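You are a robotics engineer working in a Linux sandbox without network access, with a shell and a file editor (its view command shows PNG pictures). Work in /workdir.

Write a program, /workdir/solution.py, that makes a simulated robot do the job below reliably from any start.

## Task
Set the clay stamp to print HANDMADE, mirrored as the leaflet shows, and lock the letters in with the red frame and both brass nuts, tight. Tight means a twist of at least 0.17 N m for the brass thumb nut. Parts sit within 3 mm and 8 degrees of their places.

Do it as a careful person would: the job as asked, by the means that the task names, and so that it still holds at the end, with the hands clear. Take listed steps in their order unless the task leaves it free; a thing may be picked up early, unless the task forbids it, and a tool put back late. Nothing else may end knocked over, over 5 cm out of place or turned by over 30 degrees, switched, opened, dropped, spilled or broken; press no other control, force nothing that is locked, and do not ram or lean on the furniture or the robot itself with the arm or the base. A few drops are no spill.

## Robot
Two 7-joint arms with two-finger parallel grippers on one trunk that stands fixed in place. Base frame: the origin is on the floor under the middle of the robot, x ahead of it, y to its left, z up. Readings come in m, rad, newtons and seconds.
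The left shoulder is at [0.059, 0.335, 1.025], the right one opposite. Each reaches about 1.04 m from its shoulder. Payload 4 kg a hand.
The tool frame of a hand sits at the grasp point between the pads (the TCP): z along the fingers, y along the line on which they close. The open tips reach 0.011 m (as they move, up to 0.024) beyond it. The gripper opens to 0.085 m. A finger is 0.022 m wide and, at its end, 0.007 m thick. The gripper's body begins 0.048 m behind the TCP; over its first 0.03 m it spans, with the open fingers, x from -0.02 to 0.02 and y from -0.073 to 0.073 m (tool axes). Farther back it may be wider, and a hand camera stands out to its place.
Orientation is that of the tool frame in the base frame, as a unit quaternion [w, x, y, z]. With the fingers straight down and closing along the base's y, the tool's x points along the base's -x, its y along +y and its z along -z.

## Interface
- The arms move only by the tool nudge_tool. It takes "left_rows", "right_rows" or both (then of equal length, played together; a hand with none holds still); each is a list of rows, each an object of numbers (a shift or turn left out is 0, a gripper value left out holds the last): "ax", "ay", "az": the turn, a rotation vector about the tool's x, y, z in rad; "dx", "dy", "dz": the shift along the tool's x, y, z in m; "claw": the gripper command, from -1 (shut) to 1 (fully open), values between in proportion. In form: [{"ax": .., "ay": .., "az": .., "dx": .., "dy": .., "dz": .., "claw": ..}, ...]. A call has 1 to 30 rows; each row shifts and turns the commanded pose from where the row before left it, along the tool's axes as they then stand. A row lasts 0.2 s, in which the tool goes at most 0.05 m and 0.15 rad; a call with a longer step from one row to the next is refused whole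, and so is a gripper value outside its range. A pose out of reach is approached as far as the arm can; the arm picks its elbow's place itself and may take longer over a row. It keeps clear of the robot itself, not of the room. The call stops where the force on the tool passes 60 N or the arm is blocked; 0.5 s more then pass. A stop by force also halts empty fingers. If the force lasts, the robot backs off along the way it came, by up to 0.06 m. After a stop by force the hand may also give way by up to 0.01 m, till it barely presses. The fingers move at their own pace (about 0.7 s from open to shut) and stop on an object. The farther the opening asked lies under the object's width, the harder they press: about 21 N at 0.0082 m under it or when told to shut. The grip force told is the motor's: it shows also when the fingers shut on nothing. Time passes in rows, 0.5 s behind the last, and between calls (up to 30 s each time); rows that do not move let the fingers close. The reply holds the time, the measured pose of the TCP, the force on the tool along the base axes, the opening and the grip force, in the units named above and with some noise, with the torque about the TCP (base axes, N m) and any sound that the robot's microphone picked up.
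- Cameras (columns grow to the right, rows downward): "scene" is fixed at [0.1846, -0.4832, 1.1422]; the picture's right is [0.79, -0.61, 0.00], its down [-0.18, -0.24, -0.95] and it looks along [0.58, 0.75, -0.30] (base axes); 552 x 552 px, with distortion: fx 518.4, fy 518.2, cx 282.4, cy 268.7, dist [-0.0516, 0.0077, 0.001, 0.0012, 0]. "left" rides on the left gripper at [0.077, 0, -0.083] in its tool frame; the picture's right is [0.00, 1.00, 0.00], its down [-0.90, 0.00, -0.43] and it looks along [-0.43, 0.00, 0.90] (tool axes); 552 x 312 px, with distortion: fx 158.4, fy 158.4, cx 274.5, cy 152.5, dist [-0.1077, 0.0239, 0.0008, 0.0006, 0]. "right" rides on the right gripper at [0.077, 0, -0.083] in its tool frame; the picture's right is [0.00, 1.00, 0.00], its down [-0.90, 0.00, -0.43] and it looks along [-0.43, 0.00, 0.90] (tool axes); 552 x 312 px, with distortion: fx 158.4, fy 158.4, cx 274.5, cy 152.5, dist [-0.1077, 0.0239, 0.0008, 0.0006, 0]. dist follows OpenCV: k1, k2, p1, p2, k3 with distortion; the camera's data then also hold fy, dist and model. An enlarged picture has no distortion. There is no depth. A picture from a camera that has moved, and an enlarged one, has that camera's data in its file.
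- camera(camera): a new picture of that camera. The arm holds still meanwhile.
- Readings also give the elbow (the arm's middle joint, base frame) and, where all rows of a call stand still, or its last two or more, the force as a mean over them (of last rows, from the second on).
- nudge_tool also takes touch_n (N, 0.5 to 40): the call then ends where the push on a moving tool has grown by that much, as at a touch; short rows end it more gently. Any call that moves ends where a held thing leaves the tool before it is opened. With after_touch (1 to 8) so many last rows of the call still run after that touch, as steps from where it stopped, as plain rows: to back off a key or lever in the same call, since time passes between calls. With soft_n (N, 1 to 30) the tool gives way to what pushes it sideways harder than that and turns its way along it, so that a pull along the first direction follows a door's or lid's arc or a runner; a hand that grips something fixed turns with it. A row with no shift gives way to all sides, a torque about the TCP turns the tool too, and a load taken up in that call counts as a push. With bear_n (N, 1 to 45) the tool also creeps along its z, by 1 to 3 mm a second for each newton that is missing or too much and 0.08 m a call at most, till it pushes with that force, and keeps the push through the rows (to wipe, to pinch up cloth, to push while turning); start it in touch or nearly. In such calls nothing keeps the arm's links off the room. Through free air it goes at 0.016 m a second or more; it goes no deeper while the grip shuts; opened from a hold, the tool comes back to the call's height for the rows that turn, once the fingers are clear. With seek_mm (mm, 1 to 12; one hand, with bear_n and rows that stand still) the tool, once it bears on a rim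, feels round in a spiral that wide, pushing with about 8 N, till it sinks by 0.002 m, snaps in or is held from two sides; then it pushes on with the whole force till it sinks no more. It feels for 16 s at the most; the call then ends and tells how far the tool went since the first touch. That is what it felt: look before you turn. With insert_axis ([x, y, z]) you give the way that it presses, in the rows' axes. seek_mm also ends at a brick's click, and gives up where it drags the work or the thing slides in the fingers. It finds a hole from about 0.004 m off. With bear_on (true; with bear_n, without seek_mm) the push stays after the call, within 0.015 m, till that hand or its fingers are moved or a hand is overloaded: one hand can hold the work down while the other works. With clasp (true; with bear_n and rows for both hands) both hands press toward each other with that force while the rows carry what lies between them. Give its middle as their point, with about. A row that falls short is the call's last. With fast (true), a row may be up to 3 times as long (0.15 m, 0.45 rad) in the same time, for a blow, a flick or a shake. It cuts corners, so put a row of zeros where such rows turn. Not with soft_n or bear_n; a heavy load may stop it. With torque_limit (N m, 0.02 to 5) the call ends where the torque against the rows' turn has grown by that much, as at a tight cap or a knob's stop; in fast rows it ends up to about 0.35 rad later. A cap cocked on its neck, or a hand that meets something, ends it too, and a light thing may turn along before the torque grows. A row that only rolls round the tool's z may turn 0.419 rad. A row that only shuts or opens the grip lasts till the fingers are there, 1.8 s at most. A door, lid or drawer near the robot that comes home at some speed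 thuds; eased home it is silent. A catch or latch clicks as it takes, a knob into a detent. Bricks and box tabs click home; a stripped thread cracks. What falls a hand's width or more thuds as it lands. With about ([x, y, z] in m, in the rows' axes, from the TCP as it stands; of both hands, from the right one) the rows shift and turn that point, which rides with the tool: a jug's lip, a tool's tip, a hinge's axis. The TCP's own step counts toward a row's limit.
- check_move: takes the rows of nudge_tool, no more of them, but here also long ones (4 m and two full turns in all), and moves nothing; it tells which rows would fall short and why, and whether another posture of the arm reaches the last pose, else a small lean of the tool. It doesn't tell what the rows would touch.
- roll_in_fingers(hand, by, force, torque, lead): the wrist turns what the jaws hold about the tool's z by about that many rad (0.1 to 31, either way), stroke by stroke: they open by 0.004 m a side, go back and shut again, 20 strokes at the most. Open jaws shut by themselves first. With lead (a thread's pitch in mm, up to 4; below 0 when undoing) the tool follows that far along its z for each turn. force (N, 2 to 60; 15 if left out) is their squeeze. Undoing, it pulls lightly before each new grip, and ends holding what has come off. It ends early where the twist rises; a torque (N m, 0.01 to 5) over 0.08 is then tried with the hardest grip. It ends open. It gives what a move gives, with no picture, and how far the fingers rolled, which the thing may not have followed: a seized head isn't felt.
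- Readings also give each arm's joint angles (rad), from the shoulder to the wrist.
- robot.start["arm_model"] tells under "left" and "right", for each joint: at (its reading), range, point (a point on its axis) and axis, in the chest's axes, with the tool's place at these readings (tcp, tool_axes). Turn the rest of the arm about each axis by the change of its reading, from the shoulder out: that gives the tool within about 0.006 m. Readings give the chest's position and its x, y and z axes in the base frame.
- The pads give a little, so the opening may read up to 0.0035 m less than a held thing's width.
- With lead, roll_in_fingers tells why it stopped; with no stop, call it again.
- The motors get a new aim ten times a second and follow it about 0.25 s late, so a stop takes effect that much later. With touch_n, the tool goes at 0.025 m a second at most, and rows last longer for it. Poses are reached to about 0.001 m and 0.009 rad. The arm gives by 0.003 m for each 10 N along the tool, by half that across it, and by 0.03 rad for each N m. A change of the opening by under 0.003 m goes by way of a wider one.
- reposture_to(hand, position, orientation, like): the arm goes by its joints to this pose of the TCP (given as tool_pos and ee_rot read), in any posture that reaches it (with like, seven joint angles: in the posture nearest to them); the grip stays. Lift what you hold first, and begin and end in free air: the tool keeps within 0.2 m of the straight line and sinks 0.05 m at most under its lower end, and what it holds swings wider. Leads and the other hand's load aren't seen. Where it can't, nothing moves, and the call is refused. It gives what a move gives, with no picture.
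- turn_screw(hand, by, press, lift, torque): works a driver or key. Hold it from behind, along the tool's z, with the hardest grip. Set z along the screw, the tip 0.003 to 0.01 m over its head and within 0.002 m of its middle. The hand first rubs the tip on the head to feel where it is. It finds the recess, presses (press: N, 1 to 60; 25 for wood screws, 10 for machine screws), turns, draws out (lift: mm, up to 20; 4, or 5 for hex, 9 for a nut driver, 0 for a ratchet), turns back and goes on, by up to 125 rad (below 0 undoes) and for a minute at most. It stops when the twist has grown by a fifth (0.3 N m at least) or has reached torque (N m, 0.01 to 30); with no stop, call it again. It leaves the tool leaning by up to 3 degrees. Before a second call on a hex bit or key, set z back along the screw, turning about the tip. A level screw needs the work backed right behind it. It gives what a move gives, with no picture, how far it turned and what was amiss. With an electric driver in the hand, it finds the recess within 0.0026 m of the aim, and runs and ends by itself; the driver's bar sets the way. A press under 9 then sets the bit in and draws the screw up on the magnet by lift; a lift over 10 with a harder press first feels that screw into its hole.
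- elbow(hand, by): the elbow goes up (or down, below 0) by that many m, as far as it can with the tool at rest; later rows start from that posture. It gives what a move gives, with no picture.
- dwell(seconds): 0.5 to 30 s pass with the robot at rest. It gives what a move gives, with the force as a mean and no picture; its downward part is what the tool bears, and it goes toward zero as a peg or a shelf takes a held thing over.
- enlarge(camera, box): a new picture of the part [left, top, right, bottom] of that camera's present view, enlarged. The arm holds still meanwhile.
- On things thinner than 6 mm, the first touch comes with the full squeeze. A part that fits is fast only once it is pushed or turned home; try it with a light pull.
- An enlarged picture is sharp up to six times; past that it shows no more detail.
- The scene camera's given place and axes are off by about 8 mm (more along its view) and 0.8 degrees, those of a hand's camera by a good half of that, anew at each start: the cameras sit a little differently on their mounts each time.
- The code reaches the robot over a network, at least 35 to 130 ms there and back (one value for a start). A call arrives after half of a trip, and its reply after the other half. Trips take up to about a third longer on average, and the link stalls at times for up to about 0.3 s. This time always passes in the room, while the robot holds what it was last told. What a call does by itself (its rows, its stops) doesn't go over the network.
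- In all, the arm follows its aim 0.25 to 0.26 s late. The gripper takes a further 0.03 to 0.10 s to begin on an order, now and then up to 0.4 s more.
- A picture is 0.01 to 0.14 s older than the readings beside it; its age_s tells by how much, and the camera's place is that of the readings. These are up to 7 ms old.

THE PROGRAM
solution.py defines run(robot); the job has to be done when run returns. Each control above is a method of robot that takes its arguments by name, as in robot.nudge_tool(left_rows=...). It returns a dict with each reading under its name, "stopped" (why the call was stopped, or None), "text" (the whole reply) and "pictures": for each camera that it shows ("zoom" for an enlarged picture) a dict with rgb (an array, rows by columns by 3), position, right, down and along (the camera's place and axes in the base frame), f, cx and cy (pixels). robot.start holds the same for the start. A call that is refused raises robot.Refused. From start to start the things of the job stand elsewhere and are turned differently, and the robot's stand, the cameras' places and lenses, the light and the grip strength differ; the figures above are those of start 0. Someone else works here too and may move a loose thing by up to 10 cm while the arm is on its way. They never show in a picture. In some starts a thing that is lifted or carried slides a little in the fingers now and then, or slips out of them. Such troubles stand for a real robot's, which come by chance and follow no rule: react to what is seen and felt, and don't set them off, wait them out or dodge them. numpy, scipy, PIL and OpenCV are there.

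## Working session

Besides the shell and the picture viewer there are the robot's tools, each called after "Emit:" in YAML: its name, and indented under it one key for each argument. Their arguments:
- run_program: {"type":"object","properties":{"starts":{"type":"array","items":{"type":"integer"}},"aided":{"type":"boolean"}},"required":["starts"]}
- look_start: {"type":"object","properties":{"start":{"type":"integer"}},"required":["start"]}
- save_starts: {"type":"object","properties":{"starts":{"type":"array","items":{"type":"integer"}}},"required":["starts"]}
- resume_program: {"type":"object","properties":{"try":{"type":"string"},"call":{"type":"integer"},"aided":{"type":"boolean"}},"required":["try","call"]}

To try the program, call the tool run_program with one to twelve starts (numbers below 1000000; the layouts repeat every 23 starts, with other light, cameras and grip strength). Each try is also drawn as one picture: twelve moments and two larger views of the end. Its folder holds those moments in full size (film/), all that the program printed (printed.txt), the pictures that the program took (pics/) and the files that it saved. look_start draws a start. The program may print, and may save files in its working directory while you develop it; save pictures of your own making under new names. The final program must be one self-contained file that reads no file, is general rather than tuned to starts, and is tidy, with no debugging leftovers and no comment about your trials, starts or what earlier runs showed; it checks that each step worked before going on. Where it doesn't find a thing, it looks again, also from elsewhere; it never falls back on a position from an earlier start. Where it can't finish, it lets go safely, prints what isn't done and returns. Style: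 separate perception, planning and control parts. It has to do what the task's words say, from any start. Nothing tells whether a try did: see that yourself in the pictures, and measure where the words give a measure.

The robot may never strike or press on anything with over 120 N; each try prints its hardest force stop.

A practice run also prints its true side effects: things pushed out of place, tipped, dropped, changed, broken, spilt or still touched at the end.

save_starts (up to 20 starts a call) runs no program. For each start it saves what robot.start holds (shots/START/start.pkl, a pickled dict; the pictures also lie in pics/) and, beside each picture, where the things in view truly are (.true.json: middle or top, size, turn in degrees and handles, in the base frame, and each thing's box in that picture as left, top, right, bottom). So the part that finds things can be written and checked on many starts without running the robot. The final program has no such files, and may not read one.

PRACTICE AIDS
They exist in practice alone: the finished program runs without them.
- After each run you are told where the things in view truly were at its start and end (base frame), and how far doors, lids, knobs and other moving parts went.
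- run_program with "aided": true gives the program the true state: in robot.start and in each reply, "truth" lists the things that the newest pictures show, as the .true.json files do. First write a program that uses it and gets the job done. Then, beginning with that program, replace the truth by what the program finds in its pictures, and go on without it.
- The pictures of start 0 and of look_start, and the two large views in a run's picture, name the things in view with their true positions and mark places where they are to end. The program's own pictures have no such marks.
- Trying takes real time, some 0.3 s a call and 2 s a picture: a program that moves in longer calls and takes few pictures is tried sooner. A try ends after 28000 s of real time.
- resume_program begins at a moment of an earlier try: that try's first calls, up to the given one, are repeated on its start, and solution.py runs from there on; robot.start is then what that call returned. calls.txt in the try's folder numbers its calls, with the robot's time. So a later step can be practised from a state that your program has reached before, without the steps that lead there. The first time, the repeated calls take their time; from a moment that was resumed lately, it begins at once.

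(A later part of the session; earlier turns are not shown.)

```bash
cd /workdir && wc -l src/* && cat src/f_job.py
```

```text
   161 src/a_head.py
   523 src/b_perception.py
   319 src/c_planning.py
   216 src/d_control.py
   391 src/e_looking.py
   427 src/f_job.py
  2037 total


# ---------------------------------------------------------------- control: the job

def travel(hand, goal, safe_height, **options):
    """Goes to a pose without sweeping low over the table."""
    if flat_distance(hand.position, place_of(goal)) > 5 * MM:
        if hand.position[2] < safe_height - 3 * MM:
            hand.fly(at_height(hand.tip, safe_height), step=0.015)
        if goal[2, 3] < safe_height - 3 * MM:
            hand.fly(at_height(goal, safe_height), **options)
    hand.fly(goal, **options)


STOP_AT_TROUBLE = False  # DEV
Load = namedtuple("Load", "model freedom hold width origin")


class Job:
    ATTEMPTS, CARRY_STEP, NUT_PLAY = 7, 0.02, 5.5 * MM

    def __init__(self, robot):
        self.robot = robot
        self.hand = Hand(robot, "left")
        self.camera = Camera(robot, self.hand)
        self.scene = Scene()
        self.planner = Planner(self.scene, self.hand.shoulder)
        self.lookout = Lookout(self.hand, self.camera, self.scene, self.planner)
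        self.load = None

    @property
    def safe_height(self):
        return self.scene.table + TRAVEL_HEIGHT

    def prepare(self, again):
        if not again:
            Hand(self.robot, "right").move(Posture(-np.pi).at(PARKING_PLACE))
            self.hand.go_home()
        self.lookout.survey()
        print("mount", (1e3 * np.r_[place_of(self.camera.mount_error), rotation_vector(self.camera.mount_error[:3, :3])]).round(1), "table", round(self.scene.table, 4), "".join(b.letter for b in self.scene.blocks))  # DEV

    # -- picking up and putting down

    def grip(self, grasp):
        hand = self.hand
        rolled = abs(Posture.of(grasp.tip).roll) > 3 * DEG
        before = grasp.tip @ pose([0, 0, -0.012]) if rolled else raised(grasp.tip, 0.012)
        travel(hand, at_height(before, self.safe_height), self.safe_height, opening=grasp.opening)
        if hand.move(before, step=5 * MM, touch_n=4) or hand.move(grasp.tip, step=4 * MM, touch_n=4):
            self.scene.failed_tips.append(grasp.tip)
            raise Trouble("the fingers met something on the way down")
        hand.settle(grasp.tip, 0.8 * MM, 0.7 * MM, tries=6)
        if abs(hand.shut() - grasp.width) > 3 * MM:
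            self.scene.failed_tips.append(grasp.tip)
            hand.open(grasp.opening)
            raise Trouble("the fingers did not close on the part")

    def pick(self, grasp, model, target, freedom=UNTURNED):
        """Grips the thing at the target pose and measures how it sits in the fingers."""
        hand = self.hand
        self.grip(grasp)
        squared = wrap(Posture.of(hand.tip).azimuth - yaw_of(target), np.pi / 2)
        guess = inverse(hand.tip) @ target @ level_pose([0, 0, 0], squared)
        guess[1, 3] = (inverse(grasp.tip) @ target)[1, 3]
        self.load = Load(model, freedom, guess, hand.opening, target)
        self.check_hold(4 * MM)

    def check_grip(self):
        if abs(self.hand.opening - self.load.width) > 3 * MM:
            raise Trouble("the part has slipped out")

    def check_hold(self, tolerance):
        """Makes sure that the load still sits about where it was gripped, and notes just where."""
        self.check_grip()
        load = self.load
        fit = self.lookout.measure_held(load.model, load.hold, load.freedom)
        print("  slide", (1e3 * place_of(inverse(load.hold) @ fit.pose)).round(2), round(1e3 * yaw_of(inverse(load.hold) @ fit.pose), 1), round(fit.agreement, 2), self.hand.opening)  # DEV
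        if fit.agreement < 0.35 or np.linalg.norm(place_of(fit.pose) - place_of(load.hold)) > tolerance:
            raise Trouble("the part has slid in the fingers")
        if load.freedom is UNTURNED:
            fit.pose[1, 3] = load.hold[1, 3]
        self.load = load._replace(hold=fit.pose)

    def tip_for(self, goal):
        return goal @ inverse(self.load.hold)

    def release(self, play=3.5 * MM):
        hand = self.hand
        hand.open(self.load.width + 2 * play)
        self.load = None
        hand.rise_to(self.safe_height)

    def carry(self, goal, **options):
        travel(self.hand, goal, self.safe_height, step=self.CARRY_STEP, **options)
        self.check_grip()

    def stand_down(self, goal, play=6 * MM):
        tip = self.tip_for(goal)
        self.carry(at_height(tip, self.safe_height))
        self.hand.lower(tip[2, 3] - 8 * MM, step=3 * MM)
        self.release(play)

    def hover(self, tip):
        """Goes over a pose with the fingers nearly upright, as the wrist cannot swing round at a strong lean."""
        self.hand.rise_to(self.safe_height)
        for p in (self.hand.tip, tip):
            upright = Posture(Posture.of(p).azimuth, 10 * DEG).at(place_of(p))
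            self.hand.fly(at_height(upright, self.safe_height), step=self.CARRY_STEP)

    def tip_up(self, solid, fallen):
        """Takes a fallen part to a free spot on the tray, turning it toward upright, or else
        takes away the block that is in the way. Returns where the part now lies."""
        plan = self.planner.tipping(solid, fallen)
        if plan is None:
            self.make_room(apply(fallen, solid.middle))
            return apply(fallen, solid.middle)
        grasp, part, goal = plan
        print("  tip_up", np.degrees(Posture.of(grasp.tip)).round(), grasp.opening, np.degrees(Posture.of(goal @ inverse(part) @ grasp.tip)).round(), place_of(goal), round(tilt_of(goal) / DEG))  # DEV
        self.hover(grasp.tip)
        self.grip(grasp)
        self.load = Load(None, None, inverse(grasp.tip) @ part, self.hand.opening, part)
        self.hover(self.tip_for(goal))
        self.stand_down(goal, (grasp.opening - grasp.width) / 2)
        self.hover(self.hand.tip)
        return apply(goal, solid.middle)

    def make_room(self, place):
        blocks = sorted(self.scene.blocks, key=lambda block: flat_distance(place_of(block.pose), place))
        if not blocks or flat_distance(place_of(blocks[0].pose), place) > 0.06:
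            raise Trouble("there is no way to grip the fallen part")
        if seen := self.lookout.inspect_block(blocks[0]):
            self.set_aside(self.lookout.readable(seen))

    def touch_down(self, rest):
        """Rests the load for a moment at a pose, to feel how far it has slid down in the fingers."""
        hand, tip = self.hand, self.tip_for(rest)
        self.carry(at_height(tip, self.safe_height))
        if hand.move(raised(tip, 10 * MM), step=5 * MM, touch_n=4):
            raise Trouble("the part met something on the way down")
        touched = hand.lower(tip[2, 3] - 5 * MM, step=1.5 * MM)
        self.check_grip()
        if not touched:
            return False
        print("  touch", round(1e3 * (hand.position[2] - tip[2, 3]), 1))  # DEV
        self.load = self.load._replace(hold=inverse(hand.tip) @ at_height(hand.tip @ self.load.hold, rest[2, 3]))
        return True

    def insert(self, mouth, depth, beside):
        """Sinks the load from the mouth of its seat by the depth; tells whether it went in."""
        hand = self.hand
        if not self.touch_down(mouth @ pose(beside)):
            return False
        hand.shift(6 * MM * UP, step=3 * MM)
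        self.check_hold(3 * MM)
        level = self.tip_for(mouth)
        hand.move(raised(level, 6 * MM), step=5 * MM)
        hand.settle(raised(level, 6 * MM), 0.45 * MM, MM, tries=5)
        seated = hand.feel_in(level[2, 3] - depth, 2 * MM)
        self.check_grip()
        return seated

    # -- the letters

    def set_aside(self, block):
        """Stands a block on a free spot of the tray, turned as it will be needed."""
        goal = self.planner.free_spots(place_of(block.pose))[0]
        grasp = self.planner.grasp_to_move(block.pose, goal)
        if not grasp:
            raise Trouble(f"there is no way to grip the letter {block.letter}")
        self.pick(grasp, glyph_model(block.letter), block.pose)
        self.scene.forget_block(block)
        self.stand_down(goal)
        self.scene.note_block(Block(block.letter, goal))

    def stand_up_blocks(self):
        near = (place_of(self.scene.tray) + place_of(self.scene.holder)) / 2
        for _ in range(6):
            fallen = self.lookout.find_fallen_block(near)
            if fallen is None:
                return
            near = self.tip_up(block_solid(), fallen)
            self.lookout.survey_tray()

    def clear_holder(self):
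        """Takes stray blocks off the holder."""
        for block in self.scene.strays():
            if seen := self.lookout.inspect_block(block):
                self.set_aside(self.lookout.readable(seen))

    def fetch_block(self, index):
        """Picks up the block for a pocket, first standing it elsewhere if it cannot be gripped as needed."""
        letter = WORD[index]
        for _ in range(3):
            block = self.lookout.find_block(letter)
            if grasp := self.planner.grasp_for_pocket(block.pose, index):
                self.pick(grasp, glyph_model(letter), block.pose)
                return self.scene.forget_block(block)
            self.set_aside(block)
        raise Trouble(f"there is no way to grip the letter {letter}")

    def look_at_pocket(self, index):
        hand, scene, lookout = self.hand, self.scene, self.lookout
        for _ in range(3):
            rim = raised(scene.pocket(index), POCKET_SIZE[2])
            tip = at_height(self.tip_for(rim), self.safe_height)
            eye = place_of(tip @ self.camera.mount)
            over = place_of(rim) + self.planner.step_back(Posture.of(tip), eye[2] - rim[2, 3])
            self.carry(pose([*(over - eye)[:2], 0]) @ tip, rest=2)
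            view = self.camera.snap(place_of(rim), 0.034)
            if lookout.measure_pocket(view, index, [block_box(hand.tip @ self.load.hold)]):
                return
            scene.holder, = lookout.search("holder", place_of(scene.holder), lookout.sight_holder)
        raise Trouble("the pocket could not be made out")

    def insert_block(self, index):
        for _ in range(3):
            self.look_at_pocket(index)
            if self.insert(raised(self.scene.pocket(index), POCKET_SIZE[2]), POCKET_SIZE[2], [-POCKET_PITCH / 2, 0, 0]):
                return self.release()
        raise Trouble("the block would not go into its pocket")

    def set_letter(self, index, again):
        if again:
            self.lookout.survey_blocks()
        if not (again and self.lookout.letter_sits(index)):
            self.stand_up_blocks()
            self.clear_holder()
            self.fetch_block(index)
            self.insert_block(index)
            if not self.lookout.letter_sits(index):
                raise Trouble("the block does not sit in its pocket")
        self.scene.forget_block(Block(WORD[index], self.scene.pocket(index)))
        self.scene.filled = index + 1

    # -- the frame

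    def fetch_frame(self):
        """Picks up the frame, first bringing it nearer if it cannot be gripped level where it is."""
        scene, lookout, planner = self.scene, self.lookout, self.planner
        for _ in range(3):
            frame = lookout.find_frame()
            if tilt_of(frame) < 1.5 * DEG:
                frame = level_pose(place_of(frame), yaw_of(frame))
            grasp, way = planner.frame_grasp(frame)
            if grasp:
                lookout.find_row()
                print("  grasp", np.degrees(Posture.of(grasp.tip)).round(1))  # DEV
                return self.pick(grasp, frame_model(), way, AT_ANY_HEIGHT)
            lane = planner.free_lane()
            grasp, way = planner.rail_grasp(frame, lane)
            if not grasp:
                break
            print("  rail", np.degrees(Posture.of(grasp.tip)).round(1), place_of(lane))  # DEV
            self.pick(grasp, frame_model(), way, AT_ANY_HEIGHT)
            self.stand_down(lane, 3.5 * MM)
            scene.frame = lane
        raise Trouble("there is no way to grip the frame")

    def lay_frame(self):
        hand, seat = self.hand, self.scene.frame_seat()
        letters_top = BLOCK_HEIGHT - POCKET_SIZE[2]
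        self.carry(at_height(self.tip_for(seat), self.safe_height))
        if hand.move(raised(self.tip_for(seat), letters_top + 7 * MM), step=4 * MM, touch_n=3, rest=2):
            raise Trouble("the frame met something on the way down")
        self.check_hold(6 * MM)
        seated = self.tip_for(seat)
        hand.move(raised(seated, letters_top + MM), step=4 * MM)
        hand.settle(raised(seated, letters_top + MM), 0.3 * MM, MM, (0.01, 0.01, 0.002))
        print("  hover", self.off(seat))  # DEV
        if not hand.feel_in(seated[2, 3], 7 * MM):
            raise Trouble("the frame would not go over the letters")
        self.release(5 * MM)

    def fit_frame(self, again):
        if not (again and self.lookout.frame_sits()):
            self.fetch_frame()
            self.lay_frame()
            if not self.lookout.frame_sits():
                raise Trouble("the frame does not lie on the holder")
        self.scene.frame_on = True

    # -- the nuts

    def fetch_nut(self, seat):
        """Picks up a loose nut, first setting it right on the tray if it has fallen badly."""
        near = place_of(seat)
        for _ in range(5):
            nut = self.lookout.find_nut(near)
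            if tilt_of(nut) < DEG and (grasp := self.planner.nut_grasp(nut, seat)):
                return self.pick(grasp, nut_model(), level_pose(place_of(nut), Posture.of(grasp.tip).azimuth))
            near = self.tip_up(nut_solid(), nut)
            self.scene.nuts.append(pose(near))
        raise Trouble("the nut could not be set upright")

    def start_nut(self, side):
        """Sets a loose nut on a stud and gives it a first turn."""
        hand, scene = self.hand, self.scene
        self.fetch_nut(scene.nut_seat(side))
        posture = Posture(self.planner.bearing(place_of(scene.nut_seat(side))), Posture.of(hand.tip).lean)
        for _ in range(3):
            self.lookout.find_stud(side, posture, self.load.hold)
            top = level_pose([*scene.nut_seat(side)[:2, 3], scene.table + STUD_TOP], posture.azimuth)
            if self.insert(top, NUT_LEAD_IN, [0, 7.5 * MM, 0]):
                hand.swing(place_of(hand.tip @ self.load.hold), -30 * DEG, THREAD_PITCH)
                return self.release(self.NUT_PLAY)
        raise Trouble("the nut would not go onto its stud")

    def grip_nut(self, nut, strokes):
        """Takes a new grip on a nut, at the start of a stroke."""
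        hand = self.hand
        hand.open(2 * (NUT_RADIUS + self.NUT_PLAY))
        hand.tuck_elbow()
        stopped = hand.move(self.planner.nut_tip(nut, strokes.start, strokes.lean))
        if stopped or abs(hand.shut() - 2 * NUT_RADIUS) > 3 * MM:
            raise Trouble("the fingers missed the nut")

    def tighten(self, axis, sweep):
        """Turns a snug nut in small steps, reading the twist after each; tells whether it is tight.

        A weak grip slips before the twist is ample; then the nut is turned on for a good while."""
        twists, step = [], 3 * DEG
        while len(twists) * step < min(sweep, 120 * DEG):
            self.hand.swing(axis, -step, THREAD_PITCH, step / 2)
            twists.append(self.hand.twist(axis))
            firm = [i for i, twist in enumerate(twists) if twist > TIGHT + 0.01]
            if len(firm) >= 3 and (twists[-1] > 1.6 * TIGHT or (len(twists) - firm[0]) * step > 45 * DEG):
                print("  twists", np.round(twists, 2), self.hand.value("grip_force"))  # DEV
                return True
            if len(twists) * step > 35 * DEG and max(twists) < TIGHT / 2:
                break
        print("  twists NOT", np.round(twists, 2), self.hand.value("grip_force"))  # DEV
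        return False

    def screw_down(self, nut, seat):
        """Turns a nut stroke by stroke until it is tight."""
        hand, strokes = self.hand, self.planner.strokes(seat)
        print("  strokes", np.degrees(strokes).round())  # DEV
        tip = self.planner.nut_tip(nut, strokes.start, strokes.lean)
        travel(hand, at_height(tip, self.safe_height), self.safe_height, opening=2 * (NUT_RADIUS + self.NUT_PLAY))
        if hand.move(tip, step=5 * MM, touch_n=4):
            raise Trouble("the fingers met something on the way down")
        sweep, snug = strokes.start - strokes.end, 0
        for _ in range(int(8 * 2 * np.pi / sweep) + 3):
            self.grip_nut(nut, strokes)
            resisted = hand.swing(place_of(nut), -sweep, THREAD_PITCH, torque_limit=0.1)
            turned = strokes.start - Posture.of(hand.tip).azimuth
            nut = at_height(nut, max(nut[2, 3] - turned / (2 * np.pi) * THREAD_PITCH, seat[2, 3]))
            if resisted:
                print("  resisted", _, round(turned / DEG), round(1e3 * (nut[2, 3] - seat[2, 3]), 1))  # DEV
                self.grip_nut(nut, strokes)
                if self.tighten(place_of(nut), sweep):
                    hand.open(2 * (NUT_RADIUS + self.NUT_PLAY))
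                    return hand.rise_to(self.safe_height)
                snug += 1
                if snug == 4:
                    break
        raise Trouble("the nut does not get tight")

    def fit_nut(self, side, again):
        scene, lookout = self.scene, self.lookout
        nut = None
        if again:
            scene.nuts = []
            lookout.survey_tray()
            nut = lookout.nut_on_stud(side)
        if nut is None:
            self.start_nut(side)
            nut = lookout.nut_on_stud(side)
        if nut is None:
            raise Trouble("the nut is not on its stud")
        scene.nuts_on.add(side)
        self.screw_down(nut, scene.nut_seat(side))
        nut = lookout.nut_on_stud(side)
        if nut is None or nut[2, 3] - scene.nut_seat(side)[2, 3] > 1.5 * MM:
            raise Trouble("the nut is not down on the frame")

    def off(self, goal):  # DEV
        d = inverse(goal) @ self.hand.tip @ self.load.hold  # DEV
        return (1e3 * np.r_[place_of(d), rotation_vector(d[:3, :3])]).round(1)  # DEV

    # -- the whole job

    def let_go(self):
        """Gets the hand empty and clear, putting what it still holds back where it came from."""
        hand, load = self.hand, self.load
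        if load and abs(hand.opening - load.width) < 3 * MM:
            hand.rise_to(self.safe_height)
            self.stand_down(load.origin, 3.5 * MM)
        self.load = None
        hand.open(hand.opening + 7 * MM)
        hand.rise_to(self.safe_height)

    def attempt(self, name, step, *arguments):
        self.scene.failed_tips = []
        for earlier in range(self.ATTEMPTS):
            try:
                if earlier:
                    self.let_go()
                    self.hand.go_home()
                step(*arguments, again=earlier > 0)
                print(f"{name}: done at {self.hand.reading['time_s']:.0f} s")
                return True
            except Trouble as trouble:
                print(f"{name}: {trouble}")
                if STOP_AT_TROUBLE: raise  # DEV
        return False

    def steps(self):
        letters = [(f"letter {index + 1} ({letter})", self.set_letter, index) for index, letter in enumerate(WORD)]
        nuts = [("left nut", self.fit_nut, -1), ("right nut", self.fit_nut, 1)]
        return [("survey", self.prepare), *letters, ("frame", self.fit_frame), *nuts]

    def withdraw(self):
        try:
            self.let_go()
            self.hand.rise_to(self.safe_height + 0.12)
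        except Trouble as trouble:
            print(f"withdrawing: {trouble}")


def run(robot):
    job = Job(robot)
    steps = job.steps()
    while steps and job.attempt(*steps[0]):
        steps.pop(0)
    job.withdraw()
    print("Not done: " + ", ".join(step[0] for step in steps) if steps else "The stamp is set and locked.")
```

```bash
cd /workdir && cat src/a_head.py src/c_planning.py src/d_control.py
```

```text
"""Set the clay stamp to print HANDMADE and lock the letters in with the frame and both nuts.

The left arm does the work, guided by its hand camera. Lengths are in m, angles in rad and
poses are 4 x 4 matrices in the base frame.
"""
from collections import namedtuple
from functools import lru_cache
from itertools import chain, product

import cv2
import numpy as np
from scipy import ndimage
from scipy.optimize import least_squares
from scipy.spatial.transform import Rotation

MM = 0.001
DEG = np.pi / 180
UP = np.array([0.0, 0.0, 1.0])

WORD = "HANDMADE"

# The parts. Each has its origin in the middle of its underside.
# A block's y runs to the top of its letter; the x of holder, frame and tray is their long side.
TABLE_HEIGHT = 0.74
BLOCK_WIDTH, BODY_DEPTH, FOOT_DEPTH = 16 * MM, 20 * MM, 28 * MM
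BLOCK_HEIGHT, FOOT_HEIGHT, GLYPH_RELIEF = 30.5 * MM, 5 * MM, 2.4 * MM
GLYPH_SIZE, STROKE_RADIUS = np.array([10.47, 14.0]) * MM, 1.4 * MM
HOLDER_SIZE = np.array([256, 46, 13]) * MM
POCKET_SIZE, POCKET_PITCH = np.array([17.4, 29.4, 5]) * MM, 19 * MM
STUD_OFFSET, STUD_RADIUS, STUD_TOP = 112 * MM, 3 * MM, 29.5 * MM
FRAME_SIZE, WINDOW_SIZE = np.array([256, 42, 5]) * MM, np.array([152.4, 21.8]) * MM
FRAME_HOLE_RADIUS, REST_HEIGHT = 3.85 * MM, 14 * MM
NUT_RADIUS, NUT_HEIGHT, THREAD_PITCH = 12.5 * MM, 12 * MM, 1 * MM
COLLAR_RADIUS, COLLAR_HEIGHT = 7.7 * MM, 4 * MM
NUT_LEAD_IN, TIGHT = 4.5 * MM, 0.17
TRAY_SIZE, TRAY_FLOOR, RIM_WIDTH = np.array([290, 145, 11]) * MM, 4.7 * MM, 6 * MM

# Centre lines of the letters' strokes in a unit square, as they print.
FONT = {
    "H": [[(0, 0), (0, 1)], [(1, 0), (1, 1)], [(0, .5), (1, .5)]],
    "A": [[(0, 0), (.5, 1), (1, 0)], [(.16, .3), (.84, .3)]],
    "N": [[(0, 0), (0, 1), (1, 0), (1, 1)]],
    "D": [[(0, 0), (0, 1), (.6, 1), (1, .75), (1, .25), (.6, 0), (0, 0)]],
    "M": [[(0, 0), (0, 1), (.5, .35), (1, 1), (1, 0)]],
    "E": [[(1, 1), (0, 1), (0, 0), (1, 0)], [(0, .5), (.8, .5)]],
    "K": [[(0, 0), (0, 1)], [(0, .4), (1, 1)], [(.3, .58), (1, 0)]],
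    "T": [[(0, 1), (1, 1)], [(.5, 1), (.5, 0)]],
}
SAME_UPSIDE_DOWN = "HN"

# The robot. The "tip" is the point between the ends of the nearly shut fingers.
TIP_BEYOND_TCP = 24 * MM
WRIST_BEHIND_TIP = 333.5 * MM
SHOULDER_ON_CHEST = np.array([0.059, 0.335, 0.0])
WRIST_REACH = 0.727
AZIMUTH_RANGE = (-172 * DEG, 135 * DEG)
ELBOW_LIMIT, ELBOW_SWING, WRIST_LIMIT = 0.44, 0.12, 0.38
FINGER_HALF_WIDTH = 11 * MM
# Sections through a finger and its links: distance behind the tip, thickness, half width.
FINGER_SECTIONS = np.array([(0, 7.5, 11), (4, 7.5, 11), (8, 8, 11), (14, 12, 11), (20, 14, 11),
                            (27, 14, 11), (34, 26, 14), (42, 32, 19), (52, 42, 20), (72, 58, 20)]) * MM
FULL_OPENING = 85 * MM
CAMERA_TILT = 25.5 * DEG
HOME_PLACE, HOME_JOINTS = (0.40, 0.28, 1.05), (0.14, 0.08, 0.0, 1.68, 0.0, 1.38, 1.43)
PARKING_PLACE = (0.28, -0.20, 1.15)
TRAVEL_HEIGHT = 66 * MM

# Views for calibrating the camera: place along the tray, azimuth and lean in degrees, distance.
CALIBRATION_VIEWS = [(-0.07, 0, 25.5, 0.165), (0.07, 0, 25.5, 0.165), (-0.04, 70, 10, 0.16), (0.0, 0, 45, 0.18),
                     (0.03, -30, 0, 0.15), (0.04, -75, 40, 0.18), (0.06, -90, 25.5, 0.155), (-0.06, -90, 25.5, 0.155),
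                     (0.0, -165, 0, 0.15), (0.0, -90, 25.5, 0.26)]


class Trouble(Exception):
    """A step did not work out."""


# ---------------------------------------------------------------- geometry

def turn(x=0.0, y=0.0, z=0.0):
    return Rotation.from_rotvec([x, y, z]).as_matrix()


def rotation_vector(matrix):
    return Rotation.from_matrix(matrix).as_rotvec()


def pose(position=(0, 0, 0), rotation=np.eye(3)):
    result = np.eye(4)
    result[:3, :3], result[:3, 3] = rotation, position
    return result


def level_pose(position, yaw):
    return pose(position, turn(z=yaw))


def raised(p, height):
    return pose(height * UP) @ p


def at_height(p, height):
    return raised(p, height - p[2, 3])


def small_motion(twist):
    return pose(twist[:3], turn(*twist[3:]))


def place_of(p):
    return p[:3, 3].copy()


def yaw_of(p):
    return np.arctan2(p[1, 0], p[0, 0])


def tilt_of(p):
    return np.arccos(np.clip(p[2, 2], -1, 1))


def apply(p, points):
    return np.asarray(points) @ p[:3, :3].T + p[:3, 3]


def inverse(p):
    return np.linalg.inv(p)


def unit(vectors):
    return vectors / np.linalg.norm(vectors, axis=-1, keepdims=True)


def wrap(angle, period=2 * np.pi):
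    return (angle + period / 2) % period - period / 2


def flat_distance(a, b):
    return float(np.hypot(a[0] - b[0], a[1] - b[1]))


def alike(a, b, distance, angle):
    between = inverse(a) @ b
    return np.linalg.norm(place_of(between)) < distance and np.linalg.norm(rotation_vector(between[:3, :3])) < angle


class Posture(namedtuple("Posture", "azimuth lean roll", defaults=(0.0, 0.0))):
    """How the hand is held: the camera's side points to the azimuth, the fingers lean toward
    that side about the closing line, and roll tips the closing line out of the level."""

    def rotation(self):
        return turn(z=self.azimuth) @ turn(x=self.roll) @ turn(y=-self.lean) @ np.diag([1.0, -1.0, -1.0])

    @staticmethod
    def of(tip, near=sum(AZIMUTH_RANGE) / 2):
        azimuth = near + wrap(np.arctan2(tip[1, 1], tip[0, 1]) + np.pi / 2 - near)
        ahead, aside, up = turn(z=-azimuth) @ tip[:3, 2]
        return Posture(azimuth, np.arctan2(ahead, np.hypot(aside, up)), np.arctan2(aside, -up))

    def at(self, position):
        return pose(position, self.rotation())


# ---------------------------------------------------------------- planning

class Scene:
    """What is known of the things on the table."""

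    def __init__(self):
        self.table = TABLE_HEIGHT
        self.tray = self.holder = self.frame = None
        self.blocks, self.nuts, self.failed_tips = [], [], []
        self.block_count = len(WORD)
        self.filled, self.nuts_on = 0, set()
        self.frame_on = False

    def floor_at(self, point):
        framed = HOLDER_SIZE[2] + self.frame_on * FRAME_SIZE[2]
        for part, size, height in ((self.tray, TRAY_SIZE, TRAY_FLOOR), (self.holder, HOLDER_SIZE, framed)):
            if part is not None and (np.abs(apply(inverse(part), point)[:2]) < size[:2] / 2).all():
                return self.table + height
        return self.table

    def pocket(self, index):
        return self.holder @ pocket_pose(index)

    def set_blocks(self):
        return [self.pocket(index) for index in range(self.filled)]

    def lacks_blocks(self):
        """Whether fewer blocks are known to stand upright than were counted, or than the word needs."""
        letters = [block.letter for block in self.blocks] + list(WORD[:self.filled])
        return len(letters) < self.block_count or any(letters.count(letter) < WORD.count(letter) for letter in WORD)

    def count_blocks(self):
        self.block_count = len(self.blocks) + self.filled

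    def strays(self):
        """The loose blocks on the holder or close beside it."""
        near = HOLDER_SIZE[:2] / 2 + 0.02
        return [b for b in self.blocks if (np.abs(place_of(inverse(self.holder) @ b.pose)[:2]) < near).all()]

    def frame_seat(self):
        return self.holder @ pose([0, 0, HOLDER_SIZE[2]])

    def nut_seat(self, side):
        return self.frame @ pose([side * STUD_OFFSET, 0, FRAME_SIZE[2]])

    def note_block(self, block):
        self.forget_block(block)
        self.blocks.append(block)

    def forget_block(self, block):
        self.blocks = [b for b in self.blocks if flat_distance(place_of(b.pose), place_of(block.pose)) > 12 * MM]

    def obstacles(self, apart_from=None):
        """Things as (pose of the underside, size), leaving out the one at the given pose."""
        things = [(pose(), [4, 4, self.table])]
        for p in [block.pose for block in self.blocks] + self.set_blocks():
            things += [(p, [BLOCK_WIDTH, BODY_DEPTH, BLOCK_HEIGHT]), (p, [BLOCK_WIDTH, FOOT_DEPTH, FOOT_HEIGHT])]
        things += [(nut, [2 * NUT_RADIUS, 2 * NUT_RADIUS, NUT_HEIGHT]) for nut in self.nuts]
        if self.frame is not None:
            things.append((self.frame, FRAME_SIZE))
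        if self.holder is not None:
            things.append((self.holder, HOLDER_SIZE))
            things += [(self.holder @ pose([side * STUD_OFFSET, 0, 0]), [2 * STUD_RADIUS] * 2 + [STUD_TOP])
                       for side in (-1, 1)]
        if self.tray is not None:
            things.append((self.tray, [*TRAY_SIZE[:2], TRAY_FLOOR]))
            for across, side in product(np.eye(3)[:2], (-1, 1)):
                rim = self.tray @ pose(side * across * (TRAY_SIZE - RIM_WIDTH) / 2)
                things.append((rim, np.where(across, RIM_WIDTH, TRAY_SIZE)))
        if apart_from is not None:
            things = [(p, size) for p, size in things if flat_distance(place_of(p), place_of(apart_from)) > 4 * MM]
        return [(p, np.array(size)) for p, size in things]


@lru_cache(None)
def gripper_points(opening):
    """Points on the fingers, the gripper's body and its camera, in the tip's frame."""
    points = [*slab_points(pose([0.075, 0, -0.093]), [0.05, 0.05], 0.008),
              *slab_points(pose([0, 0, -0.1]), [0.076, 0.09], 0.008)]
    for back, thickness, half_width in FINGER_SECTIONS:
        for out in np.linspace(0, thickness, int(thickness / (4 * MM)) + 2):
            for x in np.linspace(-half_width, half_width, 7):
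                points += [(x, side * (opening / 2 + out), -back) for side in (-1, 1)]
    return np.array(points)


def clearance(points, obstacles):
    """How far the points, coming down from above, stay from the obstacles."""
    least = np.inf
    for p, size in obstacles:
        local = apply(inverse(p), points)
        outside = np.c_[np.abs(local[:, :2]) - size[:2] / 2, local[:, 2] - size[2]]
        least = min(least, (np.linalg.norm(np.maximum(outside, 0), axis=1) + np.minimum(outside.max(1), 0)).min())
    return least


def slab_points(p, size, spacing=5 * MM):
    x, y = (np.linspace(-s / 2, s / 2, int(s / spacing) + 2) for s in size[:2])
    return apply(p, np.stack(np.broadcast_arrays(x[None], y[:, None], 0.0), -1).reshape(-1, 3))


Grasp = namedtuple("Grasp", "tip opening width")
Strokes = namedtuple("Strokes", "lean start end")


class Planner:
    """Chooses grasps and postures that the arm reaches and that clear the things about."""

    LEANS = np.array([25.5, 20, 30, 15, 35, 10, 40, 5, 0]) * DEG
    LEAST_LEAN, MOST_LEAN = -35 * DEG, 55 * DEG

    def __init__(self, scene, shoulder):
        self.scene, self.shoulder = scene, shoulder

    def reaches(self, tip, rise=0.035):
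        wrists = [apply(tip, [0, 0, -WRIST_BEHIND_TIP]) + height * UP for height in (0, rise)]
        within = all(np.linalg.norm(wrist - self.shoulder) < WRIST_REACH for wrist in wrists)
        return within and AZIMUTH_RANGE[0] <= Posture.of(tip).azimuth <= AZIMUTH_RANGE[1]

    def room(self, grasp, target):
        """How far the gripper stays from other things; a grasp like one that has failed has no room."""
        if any(alike(grasp.tip, tip, 8 * MM, 12 * DEG) for tip in self.scene.failed_tips):
            return 0.0
        return clearance(apply(grasp.tip, gripper_points(grasp.opening)), self.scene.obstacles(target))

    @staticmethod
    def block_grasp(block, quarter, lean, play):
        """Above the foot, and set back so that the pads miss the neighbour in the holder."""
        width = BLOCK_WIDTH if quarter % 2 else BODY_DEPTH
        back = FINGER_HALF_WIDTH * np.cos(lean) - 8.7 * MM
        height = FOOT_HEIGHT + 3 * MM + FINGER_HALF_WIDTH * np.sin(lean)
        turned = block @ level_pose([0, 0, 0], quarter * np.pi / 2)
        return Grasp(turned @ Posture(0, lean).at([-back, 0, height]), width + 2 * play, width)

    def grasp_for_pocket(self, block, index):
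        """A grasp with which the block can go straight into its pocket, if there is one."""
        goal = self.scene.pocket(index)
        for play in (6 * MM, 3 * MM):
            for lean in self.LEANS:
                grasp = self.block_grasp(block, 0, lean, play)
                if self.reaches(grasp.tip) and self.reaches(goal @ inverse(block) @ grasp.tip) \
                        and self.room(grasp, block) > 2 * MM:
                    return grasp
        return None

    def grasp_to_move(self, block, goal):
        """The roomiest grasp with which the block can be stood down at the goal."""
        choices = product((6 * MM, 3 * MM), np.array([10, 0, 20, 30, 40]) * DEG, range(4))
        grasps = [self.block_grasp(block, quarter, lean, play) for play, lean, quarter in choices]
        grasps = [g for g in grasps if self.reaches(g.tip) and self.reaches(goal @ inverse(block) @ g.tip)]
        return max(grasps, key=lambda g: min(self.room(g, block), 3 * MM), default=None)

    def free_spots(self, near):
        """Places on the tray, turned like the holder; those with the most room all round come first."""
        spots = slab_points(self.scene.tray @ pose([0, 0, TRAY_FLOOR]), TRAY_SIZE - 0.06, 0.012)
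        others = [place_of(p) for p in [b.pose for b in self.scene.blocks] + self.scene.nuts]
        room = [min([flat_distance(spot, other) for other in others] + [0.05]) for spot in spots]
        order = np.argsort(0.02 * np.linalg.norm(spots - near, axis=1) - room)
        return [level_pose(spot, yaw_of(self.scene.holder)) for spot in spots[order]]

    def manages(self, grasp, part):
        """Whether a grasp is in reach and has room. A strong lean is only possible across the arm,
        and the wrist must not swing so far to the left that the elbow meets the wall."""
        azimuth, lean, _ = Posture.of(grasp.tip)
        easy = -6 * DEG < lean < 36 * DEG or abs(np.sin(azimuth - self.bearing(place_of(grasp.tip)))) > 0.85
        inside = apply(grasp.tip, [0, 0, -WRIST_BEHIND_TIP])[1] < WRIST_LIMIT
        return easy and inside and self.reaches(grasp.tip, rise=0.05) and self.room(grasp, part) > MM

    @staticmethod
    def tip_on(solid, part, grip, axes, final_lean):
        """The tip's pose in a part's frame with which the pads cover most of it and yet clear the
        floor, now and when it is put down at the final lean."""
        tips = place_of(grip.pose) + np.array(list(product(range(-12, 13), [0], range(-4, 11)))) @ axes.T * MM
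        fingers = gripper_points(grip.width + 10 * MM)
        final = pose(rotation=Posture(0, final_lean).rotation() @ axes.T)
        clear = tips[:, 2] + (fingers[fingers[:, 2] > -0.028] @ axes[2]).min() > grip.above
        for p, gap in ((part, 1.3 * MM), (final, -0.5 * MM)):
            clear &= apply(p, tips)[:, 2] + (fingers @ axes.T @ p[2, :3]).min() > solid.lowest(p) + gap
        spine = (solid.spine - tips[:, None]) @ axes
        inside = np.minimum(FINGER_HALF_WIDTH - np.abs(spine[..., 0]), -spine[..., 2])
        cover = clear * np.clip(inside, 0, 4 * MM).mean(1)
        return pose(tips[cover.argmax()], axes) if cover.max() > 0.8 * MM else None
< truncated lines 346-406 >
...eturn grasp, way
        return None, frame

    def rail_grasp(self, frame, goal):
        """The least tilted grasp on one of the frame's rails with which it can be laid at the goal."""
        rail, middle = (FRAME_SIZE[1] - WINDOW_SIZE[1]) / 2, (FRAME_SIZE[1] + WINDOW_SIZE[1]) / 4
        ways = (frame, frame @ level_pose([0, 0, 0], np.pi))
        leans, rolls = np.array([0, 20, 35]) * DEG, np.arange(0, 46, 1.5) * DEG
        for lean, along, roll, way, side, inward in product(leans, (0, 0.035, -0.035), rolls, ways, (1, -1), (1, -1)):
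            place = [along, -side * middle, FRAME_SIZE[2] / 2 + FINGER_HALF_WIDTH * np.sin(lean)]
            tip = way @ Posture(0, lean, inward * side * roll).at(place) @ pose([0, 0, 3.5 * MM])
            lift = max(self.scene.table + 0.8 * MM - apply(tip, gripper_points(20 * MM))[:, 2].min(), 0)
            grasp = Grasp(raised(tip, lift), 20 * MM, rail * np.cos(roll) + FRAME_SIZE[2] * np.sin(roll))
            reached = self.reaches(grasp.tip) and self.reaches(goal @ inverse(way) @ grasp.tip)
            if lift < 3.7 * MM and reached and self.room(grasp, frame) > 0.7 * MM:
                return grasp, way
        return None, frame

    def free_lane(self):
        """Where the frame can lie across the tray's rims, within easy reach."""
        tray = self.scene.tray
        taller = [(p, size) for p, size in self.scene.obstacles(self.scene.frame)
                  if p[2, 3] + size[2] > tray[2, 3] + TRAY_SIZE[2] + 0.5 * MM]
        lanes = [tray @ level_pose([along, -45 * MM, TRAY_SIZE[2]], np.pi / 2) for along in np.arange(-90, 91, 10) * MM]

        def merit(lane):
            ends = clearance(slab_points(lane, FRAME_SIZE), taller)
            middle = clearance(slab_points(lane, [0.04, 0.09]), taller)
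            return min(ends, 0.01) + min(middle, 0.02) + 0.01 * lane[1, 3]

        return max(lanes, key=merit)

    @staticmethod
    def nut_tip(nut, azimuth, lean):
        """The tip's pose with the pads on the nut's rim, their lower corners just above its underside."""
        height = 1.5 * MM + FINGER_HALF_WIDTH * np.sin(lean)
        return level_pose(place_of(nut), azimuth) @ Posture(0, lean).at([7 * MM * np.sin(lean), 0, height])

    def nut_grasp(self, nut, seat):
        """A grasp on a loose nut with which it can be set on its stud, if there is one."""
        away = self.bearing(place_of(nut))
        for lean in (25 * DEG, 35 * DEG, 45 * DEG):
            for aside in np.array([0, -20, 20, -40, 40, -60, 60, -90, 90]) * DEG:
                grasp = Grasp(self.nut_tip(nut, away + aside, lean), 2 * NUT_RADIUS + 14 * MM, 2 * NUT_RADIUS)
                placed = self.nut_tip(seat, self.bearing(place_of(seat)), lean)
                if self.reaches(grasp.tip) and self.reaches(placed) and self.room(grasp, nut) > 1.3 * MM:
                    return grasp
        return None

    def strokes(self, seat):
        """The least lean with which a nut can be given a good turn, and the azimuths between which."""
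        away, steps = self.bearing(place_of(seat)), np.arange(5, 200, 5) * DEG
        for lean in np.arange(0, 46, 5) * DEG:
            def room(way):
                reached = [self.reaches(self.nut_tip(seat, away + way * step, lean), rise=0.012) for step in steps]
                return steps[0] * (reached + [False]).index(False)
            if room(1) + room(-1) >= 105 * DEG:
                return Strokes(lean, away + room(1), away - room(-1))
        raise Trouble("the stud is out of reach")

    def bearing(self, point):
        return np.arctan2(*(point - self.shoulder)[1::-1])

    @staticmethod
    def step_back(posture, height):
        """Where the camera has to be, from straight above a place, to see it past a thing in the fingers."""
        return turn(z=posture.azimuth) @ [-height * np.tan(max(posture.lean - CAMERA_TILT, 0)), 0, 0]

    def viewpoint(self, point, height, camera, postures):
        """A tip pose that puts the camera straight above the point."""
        for posture in postures:
            tip = posture.at(point + height * UP - posture.rotation() @ place_of(camera))
            if self.reaches(tip, rise=0):
                return tip
        raise Trouble("the camera cannot get over the place")


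# ---------------------------------------------------------------- control: the arm and its camera

class Hand:
    """Moves one hand about its tip, always starting from the measured pose."""

    ROW_STEP, ROW_TURN, ROWS_PER_CALL, ROWS_PER_LEG, HOP = 0.04, 0.13, 30, 5, 2.5 * MM

    def __init__(self, robot, side):
        self.robot, self.side = robot, side
        self.reading = robot.start
        self.shoulder = robot.start["chest position"] + SHOULDER_ON_CHEST @ np.array(robot.start["chest axes"])

    def value(self, name):
        return np.array(self.reading[f"{self.side}_{name}"], dtype=float)

    @property
    def tip(self):
        w, x, y, z = self.value("ee_rot")
        axes = Rotation.from_quat([x, y, z, w]).as_matrix()
        return pose(self.value("tool_pos") + TIP_BEYOND_TCP * axes[:, 2], axes)

    @property
    def position(self):
        return place_of(self.tip)

    @property
    def opening(self):
        return float(self.value("gripper_width"))

    def twist(self, axis):
        """The torque on the hand about an upright axis."""
        return (self.value("wrist_torque") + np.cross(self.value("tool_pos") - axis, self.value("ft_force")))[2]

    def call(self, control, **arguments):
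        try:
            self.reading = control(**arguments)
        except self.robot.Refused as refusal:
            raise Trouble(f"the robot refused a move ({refusal})")

    def send(self, rows, **limits):
        """Plays the rows; tells whether they were cut short."""
        for first in range(0, len(rows), self.ROWS_PER_CALL):
            part = {f"{self.side}_rows": rows[first:first + self.ROWS_PER_CALL]}
            self.call(self.robot.nudge_tool, **part, **limits)
            if self.reading["stopped"]:
                return True
        return False

    @staticmethod
    def rows_along(path):
        rows = []
        to_tcp = pose([0, 0, -TIP_BEYOND_TCP])
        for before, after in zip(path, path[1:]):
            step = inverse(before @ to_tcp) @ after @ to_tcp
            numbers = np.r_[place_of(step), rotation_vector(step[:3, :3])]
            rows.append(dict(zip(("dx", "dy", "dz", "ax", "ay", "az"), map(float, numbers))))
        return rows

    def line(self, goal, step):
        start = self.tip
        angles = np.array(Posture.of(start))
        change, shift = np.array(Posture.of(goal)) - angles, place_of(goal) - place_of(start)
        swing = np.hypot(abs(change[0]) + 0.5 * abs(change[1]) * abs(np.sin(angles[2])), np.linalg.norm(change[1:]))
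        count = int(np.ceil(max(np.linalg.norm(shift) / step, swing / self.ROW_TURN, 1)))
        return [Posture(*(angles + t * change)).at(place_of(start) + t * shift) for t in np.linspace(0, 1, count + 1)]

    def move(self, goal, opening=None, step=ROW_STEP, rest=0, **limits):
        """Takes the tip straight to a pose; tells whether the move was cut short."""
        rows = self.rows_along(self.line(goal, step))
        if opening is not None:
            rows[0]["claw"] = self.claw(opening)
        return self.send(rows + [{"dx": 0.0}] * rest, **limits)

    def go_home(self):
        """Brings the arm into a posture from which every joint has room to turn either way."""
        self.move(at_height(self.tip, max(self.position[2], HOME_PLACE[2] - 0.1)))
        self.move(pose(HOME_PLACE, self.tip[:3, :3]))
        tcp = Posture(-np.pi / 2).at(HOME_PLACE) @ pose([0, 0, -TIP_BEYOND_TCP])
        x, y, z, w = map(float, Rotation.from_matrix(tcp[:3, :3]).as_quat())
        self.call(self.robot.reposture_to, hand=self.side, position=place_of(tcp).tolist(),
                  orientation=[w, x, y, z], like=list(HOME_JOINTS))
        print("home", self.value("joint angles"), self.reading["time_s"], self.reading["stopped"])  # DEV

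    def tuck_elbow(self):
        """Raises an elbow that has swung out toward the wall or in toward the trunk."""
        elbow, wrist = self.value("elbow"), apply(self.tip, [0, 0, -WRIST_BEHIND_TIP])
        inward = np.cross(wrist - self.shoulder, UP)
        if elbow[1] > ELBOW_LIMIT or (elbow - self.shoulder) @ inward > ELBOW_SWING * np.linalg.norm(inward):
            self.call(self.robot.elbow, hand=self.side, by=0.2)
            print("   tuck", elbow, self.value("elbow"), self.reading["time_s"], self.reading["stopped"])  # DEV

    def drawn_in(self, tip):
        """The pose, shifted level toward the shoulder if the wrist would be out of reach."""
        x, y, z = apply(tip, [0, 0, -WRIST_BEHIND_TIP]) - self.shoulder
        excess = max(1 - np.sqrt(WRIST_REACH ** 2 - z ** 2) / np.hypot(x, y), 0)
        return pose([-excess * x, -excess * y, 0]) @ tip

    def fly(self, goal, opening=None, step=ROW_STEP, rest=0):
        """Takes the tip to a pose through free air, in legs with an eye on the elbow."""
        path = [self.drawn_in(tip) for tip in self.line(goal, step)]
        legs = int(np.ceil((len(path) - 1) / self.ROWS_PER_LEG))
        for leg in range(1, legs + 1):
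            self.tuck_elbow()
            aim = path[leg * (len(path) - 1) // legs]
            if self.move(aim, opening, step, rest * (leg == legs)):
                raise Trouble(f"a move was cut short ({self.reading['stopped']})")
            if not alike(aim, self.tip, 0.02, 0.1):
                raise Trouble("the arm fell short of a pose")

    def shift(self, offset, step=ROW_STEP, **limits):
        """Adds a shift to the commanded pose; tells whether the move was cut short."""
        count = int(np.ceil(max(np.linalg.norm(offset) / step, 1)))
        dx, dy, dz = map(float, self.tip[:3, :3].T @ offset / count)
        return self.send([{"dx": dx, "dy": dy, "dz": dz}] * count, **limits)

    def settle(self, goal, sideways=0.6 * MM, upward=0.8 * MM, angles=(0.015, 0.015, 0.015), tries=16):
        """Corrects the pose until it is measured to be right; tells whether it is.

        The joints move in steps and ignore tiny commands, so each correction includes a small hop."""
        for attempt in range(tries + 1):
            now = self.tip
            offset = place_of(goal) - place_of(now)
            twist = rotation_vector(goal[:3, :3] @ now[:3, :3].T)
            miss = max(np.hypot(*offset[:2]) / sideways, abs(offset[2]) / upward, *np.abs(twist) / angles)
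            if miss < 1 + max(2 * attempt / tries - 1, 0):
                return True
            if attempt == tries or np.linalg.norm(offset) > 0.03 or np.linalg.norm(twist) > 0.1:
                return False
            gain = max(0.8 / (1 + 0.5 * attempt), 0.35)
            aim = pose(place_of(now) + gain * offset, turn(*(gain * twist)) @ now[:3, :3])
            if self.send(self.rows_along([now, raised(aim, self.HOP), aim])):
                return False

    def lower(self, height, step=2 * MM, touch=3):
        """Goes down until the tip is at the height or something is touched; tells which."""
        return self.shift((height - self.position[2]) * UP, step=step, touch_n=touch)

    def press(self, force, **options):
        """Presses straight down; with seek_mm it feels round in a spiral for a way in."""
        down = [float(v) for v in self.tip[:3, :3].T @ -UP]
        self.send([{"dx": 0.0}] * 3, bear_n=force, insert_axis=down, **options)
        print("  press", options, str(self.reading["stopped"])[29:75], self.reading.get("the left tool went since the first touch"), self.position[2].round(4), self.value("ft_force"))  # DEV

    def feel_in(self, height, slack):
        """Works the load down into its seat, where the tip is at the height; tells whether it got there."""
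        self.lower(height - 4 * MM)
        for options in ({}, {"seek_mm": 1.5}, {"seek_mm": 3}):
            if self.position[2] > height + slack:
                self.press(5, **options)
        print("  felt", round(1e3 * (self.position[2] - height), 1))  # DEV
        return height - 3.3 * MM < self.position[2] < height + slack

    def rise_to(self, height):
        if self.position[2] < height:
            self.shift((height - self.position[2]) * UP, step=0.012)

    def swing(self, axis, angle, lead=0.0, step=ROW_TURN, **limits):
        """Turns the hand about an upright axis, rising by the lead for each turn; tells whether it was cut short."""
        start, count = self.tip, int(np.ceil(abs(angle) / step))
        path = [level_pose(axis + lead * part / (2 * np.pi) * UP, part) @ pose(-axis) @ start
                for part in np.linspace(0, angle, count + 1)]
        return self.send(self.rows_along(path), **limits)

    @staticmethod
    def claw(opening):
        return float(np.clip(2 * opening / FULL_OPENING - 1, -1, 1))

    def open(self, opening):
        self.send([{"claw": self.claw(opening)}])

    def shut(self):
        self.send([{"claw": -1.0}])
        return self.opening


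class Camera:
    """Takes enlarged pictures with the hand's camera."""

    def __init__(self, robot, hand):
        self.robot, self.hand = robot, hand
        self.lens = robot.start["pictures"][hand.side]
        self.mounts = [inverse(hand.tip) @ told_pose(self.lens)]
        self.mount_error, self.white = np.eye(4), None

    @property
    def told_mount(self):
        mean = np.mean(self.mounts, axis=0)
        return pose(place_of(mean), Rotation.from_matrix(mean[:3, :3]).as_matrix())

    @property
    def mount(self):
        return self.told_mount @ self.mount_error

    def tip_at(self, view):
        return view.told @ inverse(self.told_mount)

    def snap(self, points, margin=0.0):
        """A picture enlarged to the points and a margin round them."""
        local = apply(inverse(self.hand.tip @ self.mount), np.atleast_2d(points))
        local = np.concatenate([local + side * margin * axis for axis in np.eye(3)[:2] for side in (-1, 1)])
        lens = self.lens
        flat = np.clip(local[:, :2] / np.maximum(local[:, 2:], 0.02), -1.6, 1.6)
        square = (flat ** 2).sum(1, keepdims=True)
        distorted = flat * (1 + lens["dist"][0] * square + lens["dist"][1] * square ** 2)
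        pixels = distorted * lens["f"] + [lens["cx"], lens["cy"]]
        size = np.array(lens["rgb"].shape[1::-1])
        half = size / 2 * np.clip((np.ptp(pixels, axis=0) / size).max(), 1 / 6, 0.8)
        middle = np.clip((pixels.min(0) + pixels.max(0)) / 2, half, size - half)
        box = [int(round(edge)) for edge in np.r_[middle - half, middle + half]]
        picture = self.robot.enlarge(camera=self.hand.side, box=box)["pictures"]["zoom"]
        self.mounts.append(inverse(self.hand.tip) @ told_pose(picture))
        if self.white is None:
            self.white = white_of(picture)
        return View(picture, gripper_boxes(self.hand.tip, self.hand.opening), self.mount_error, self.white)
```

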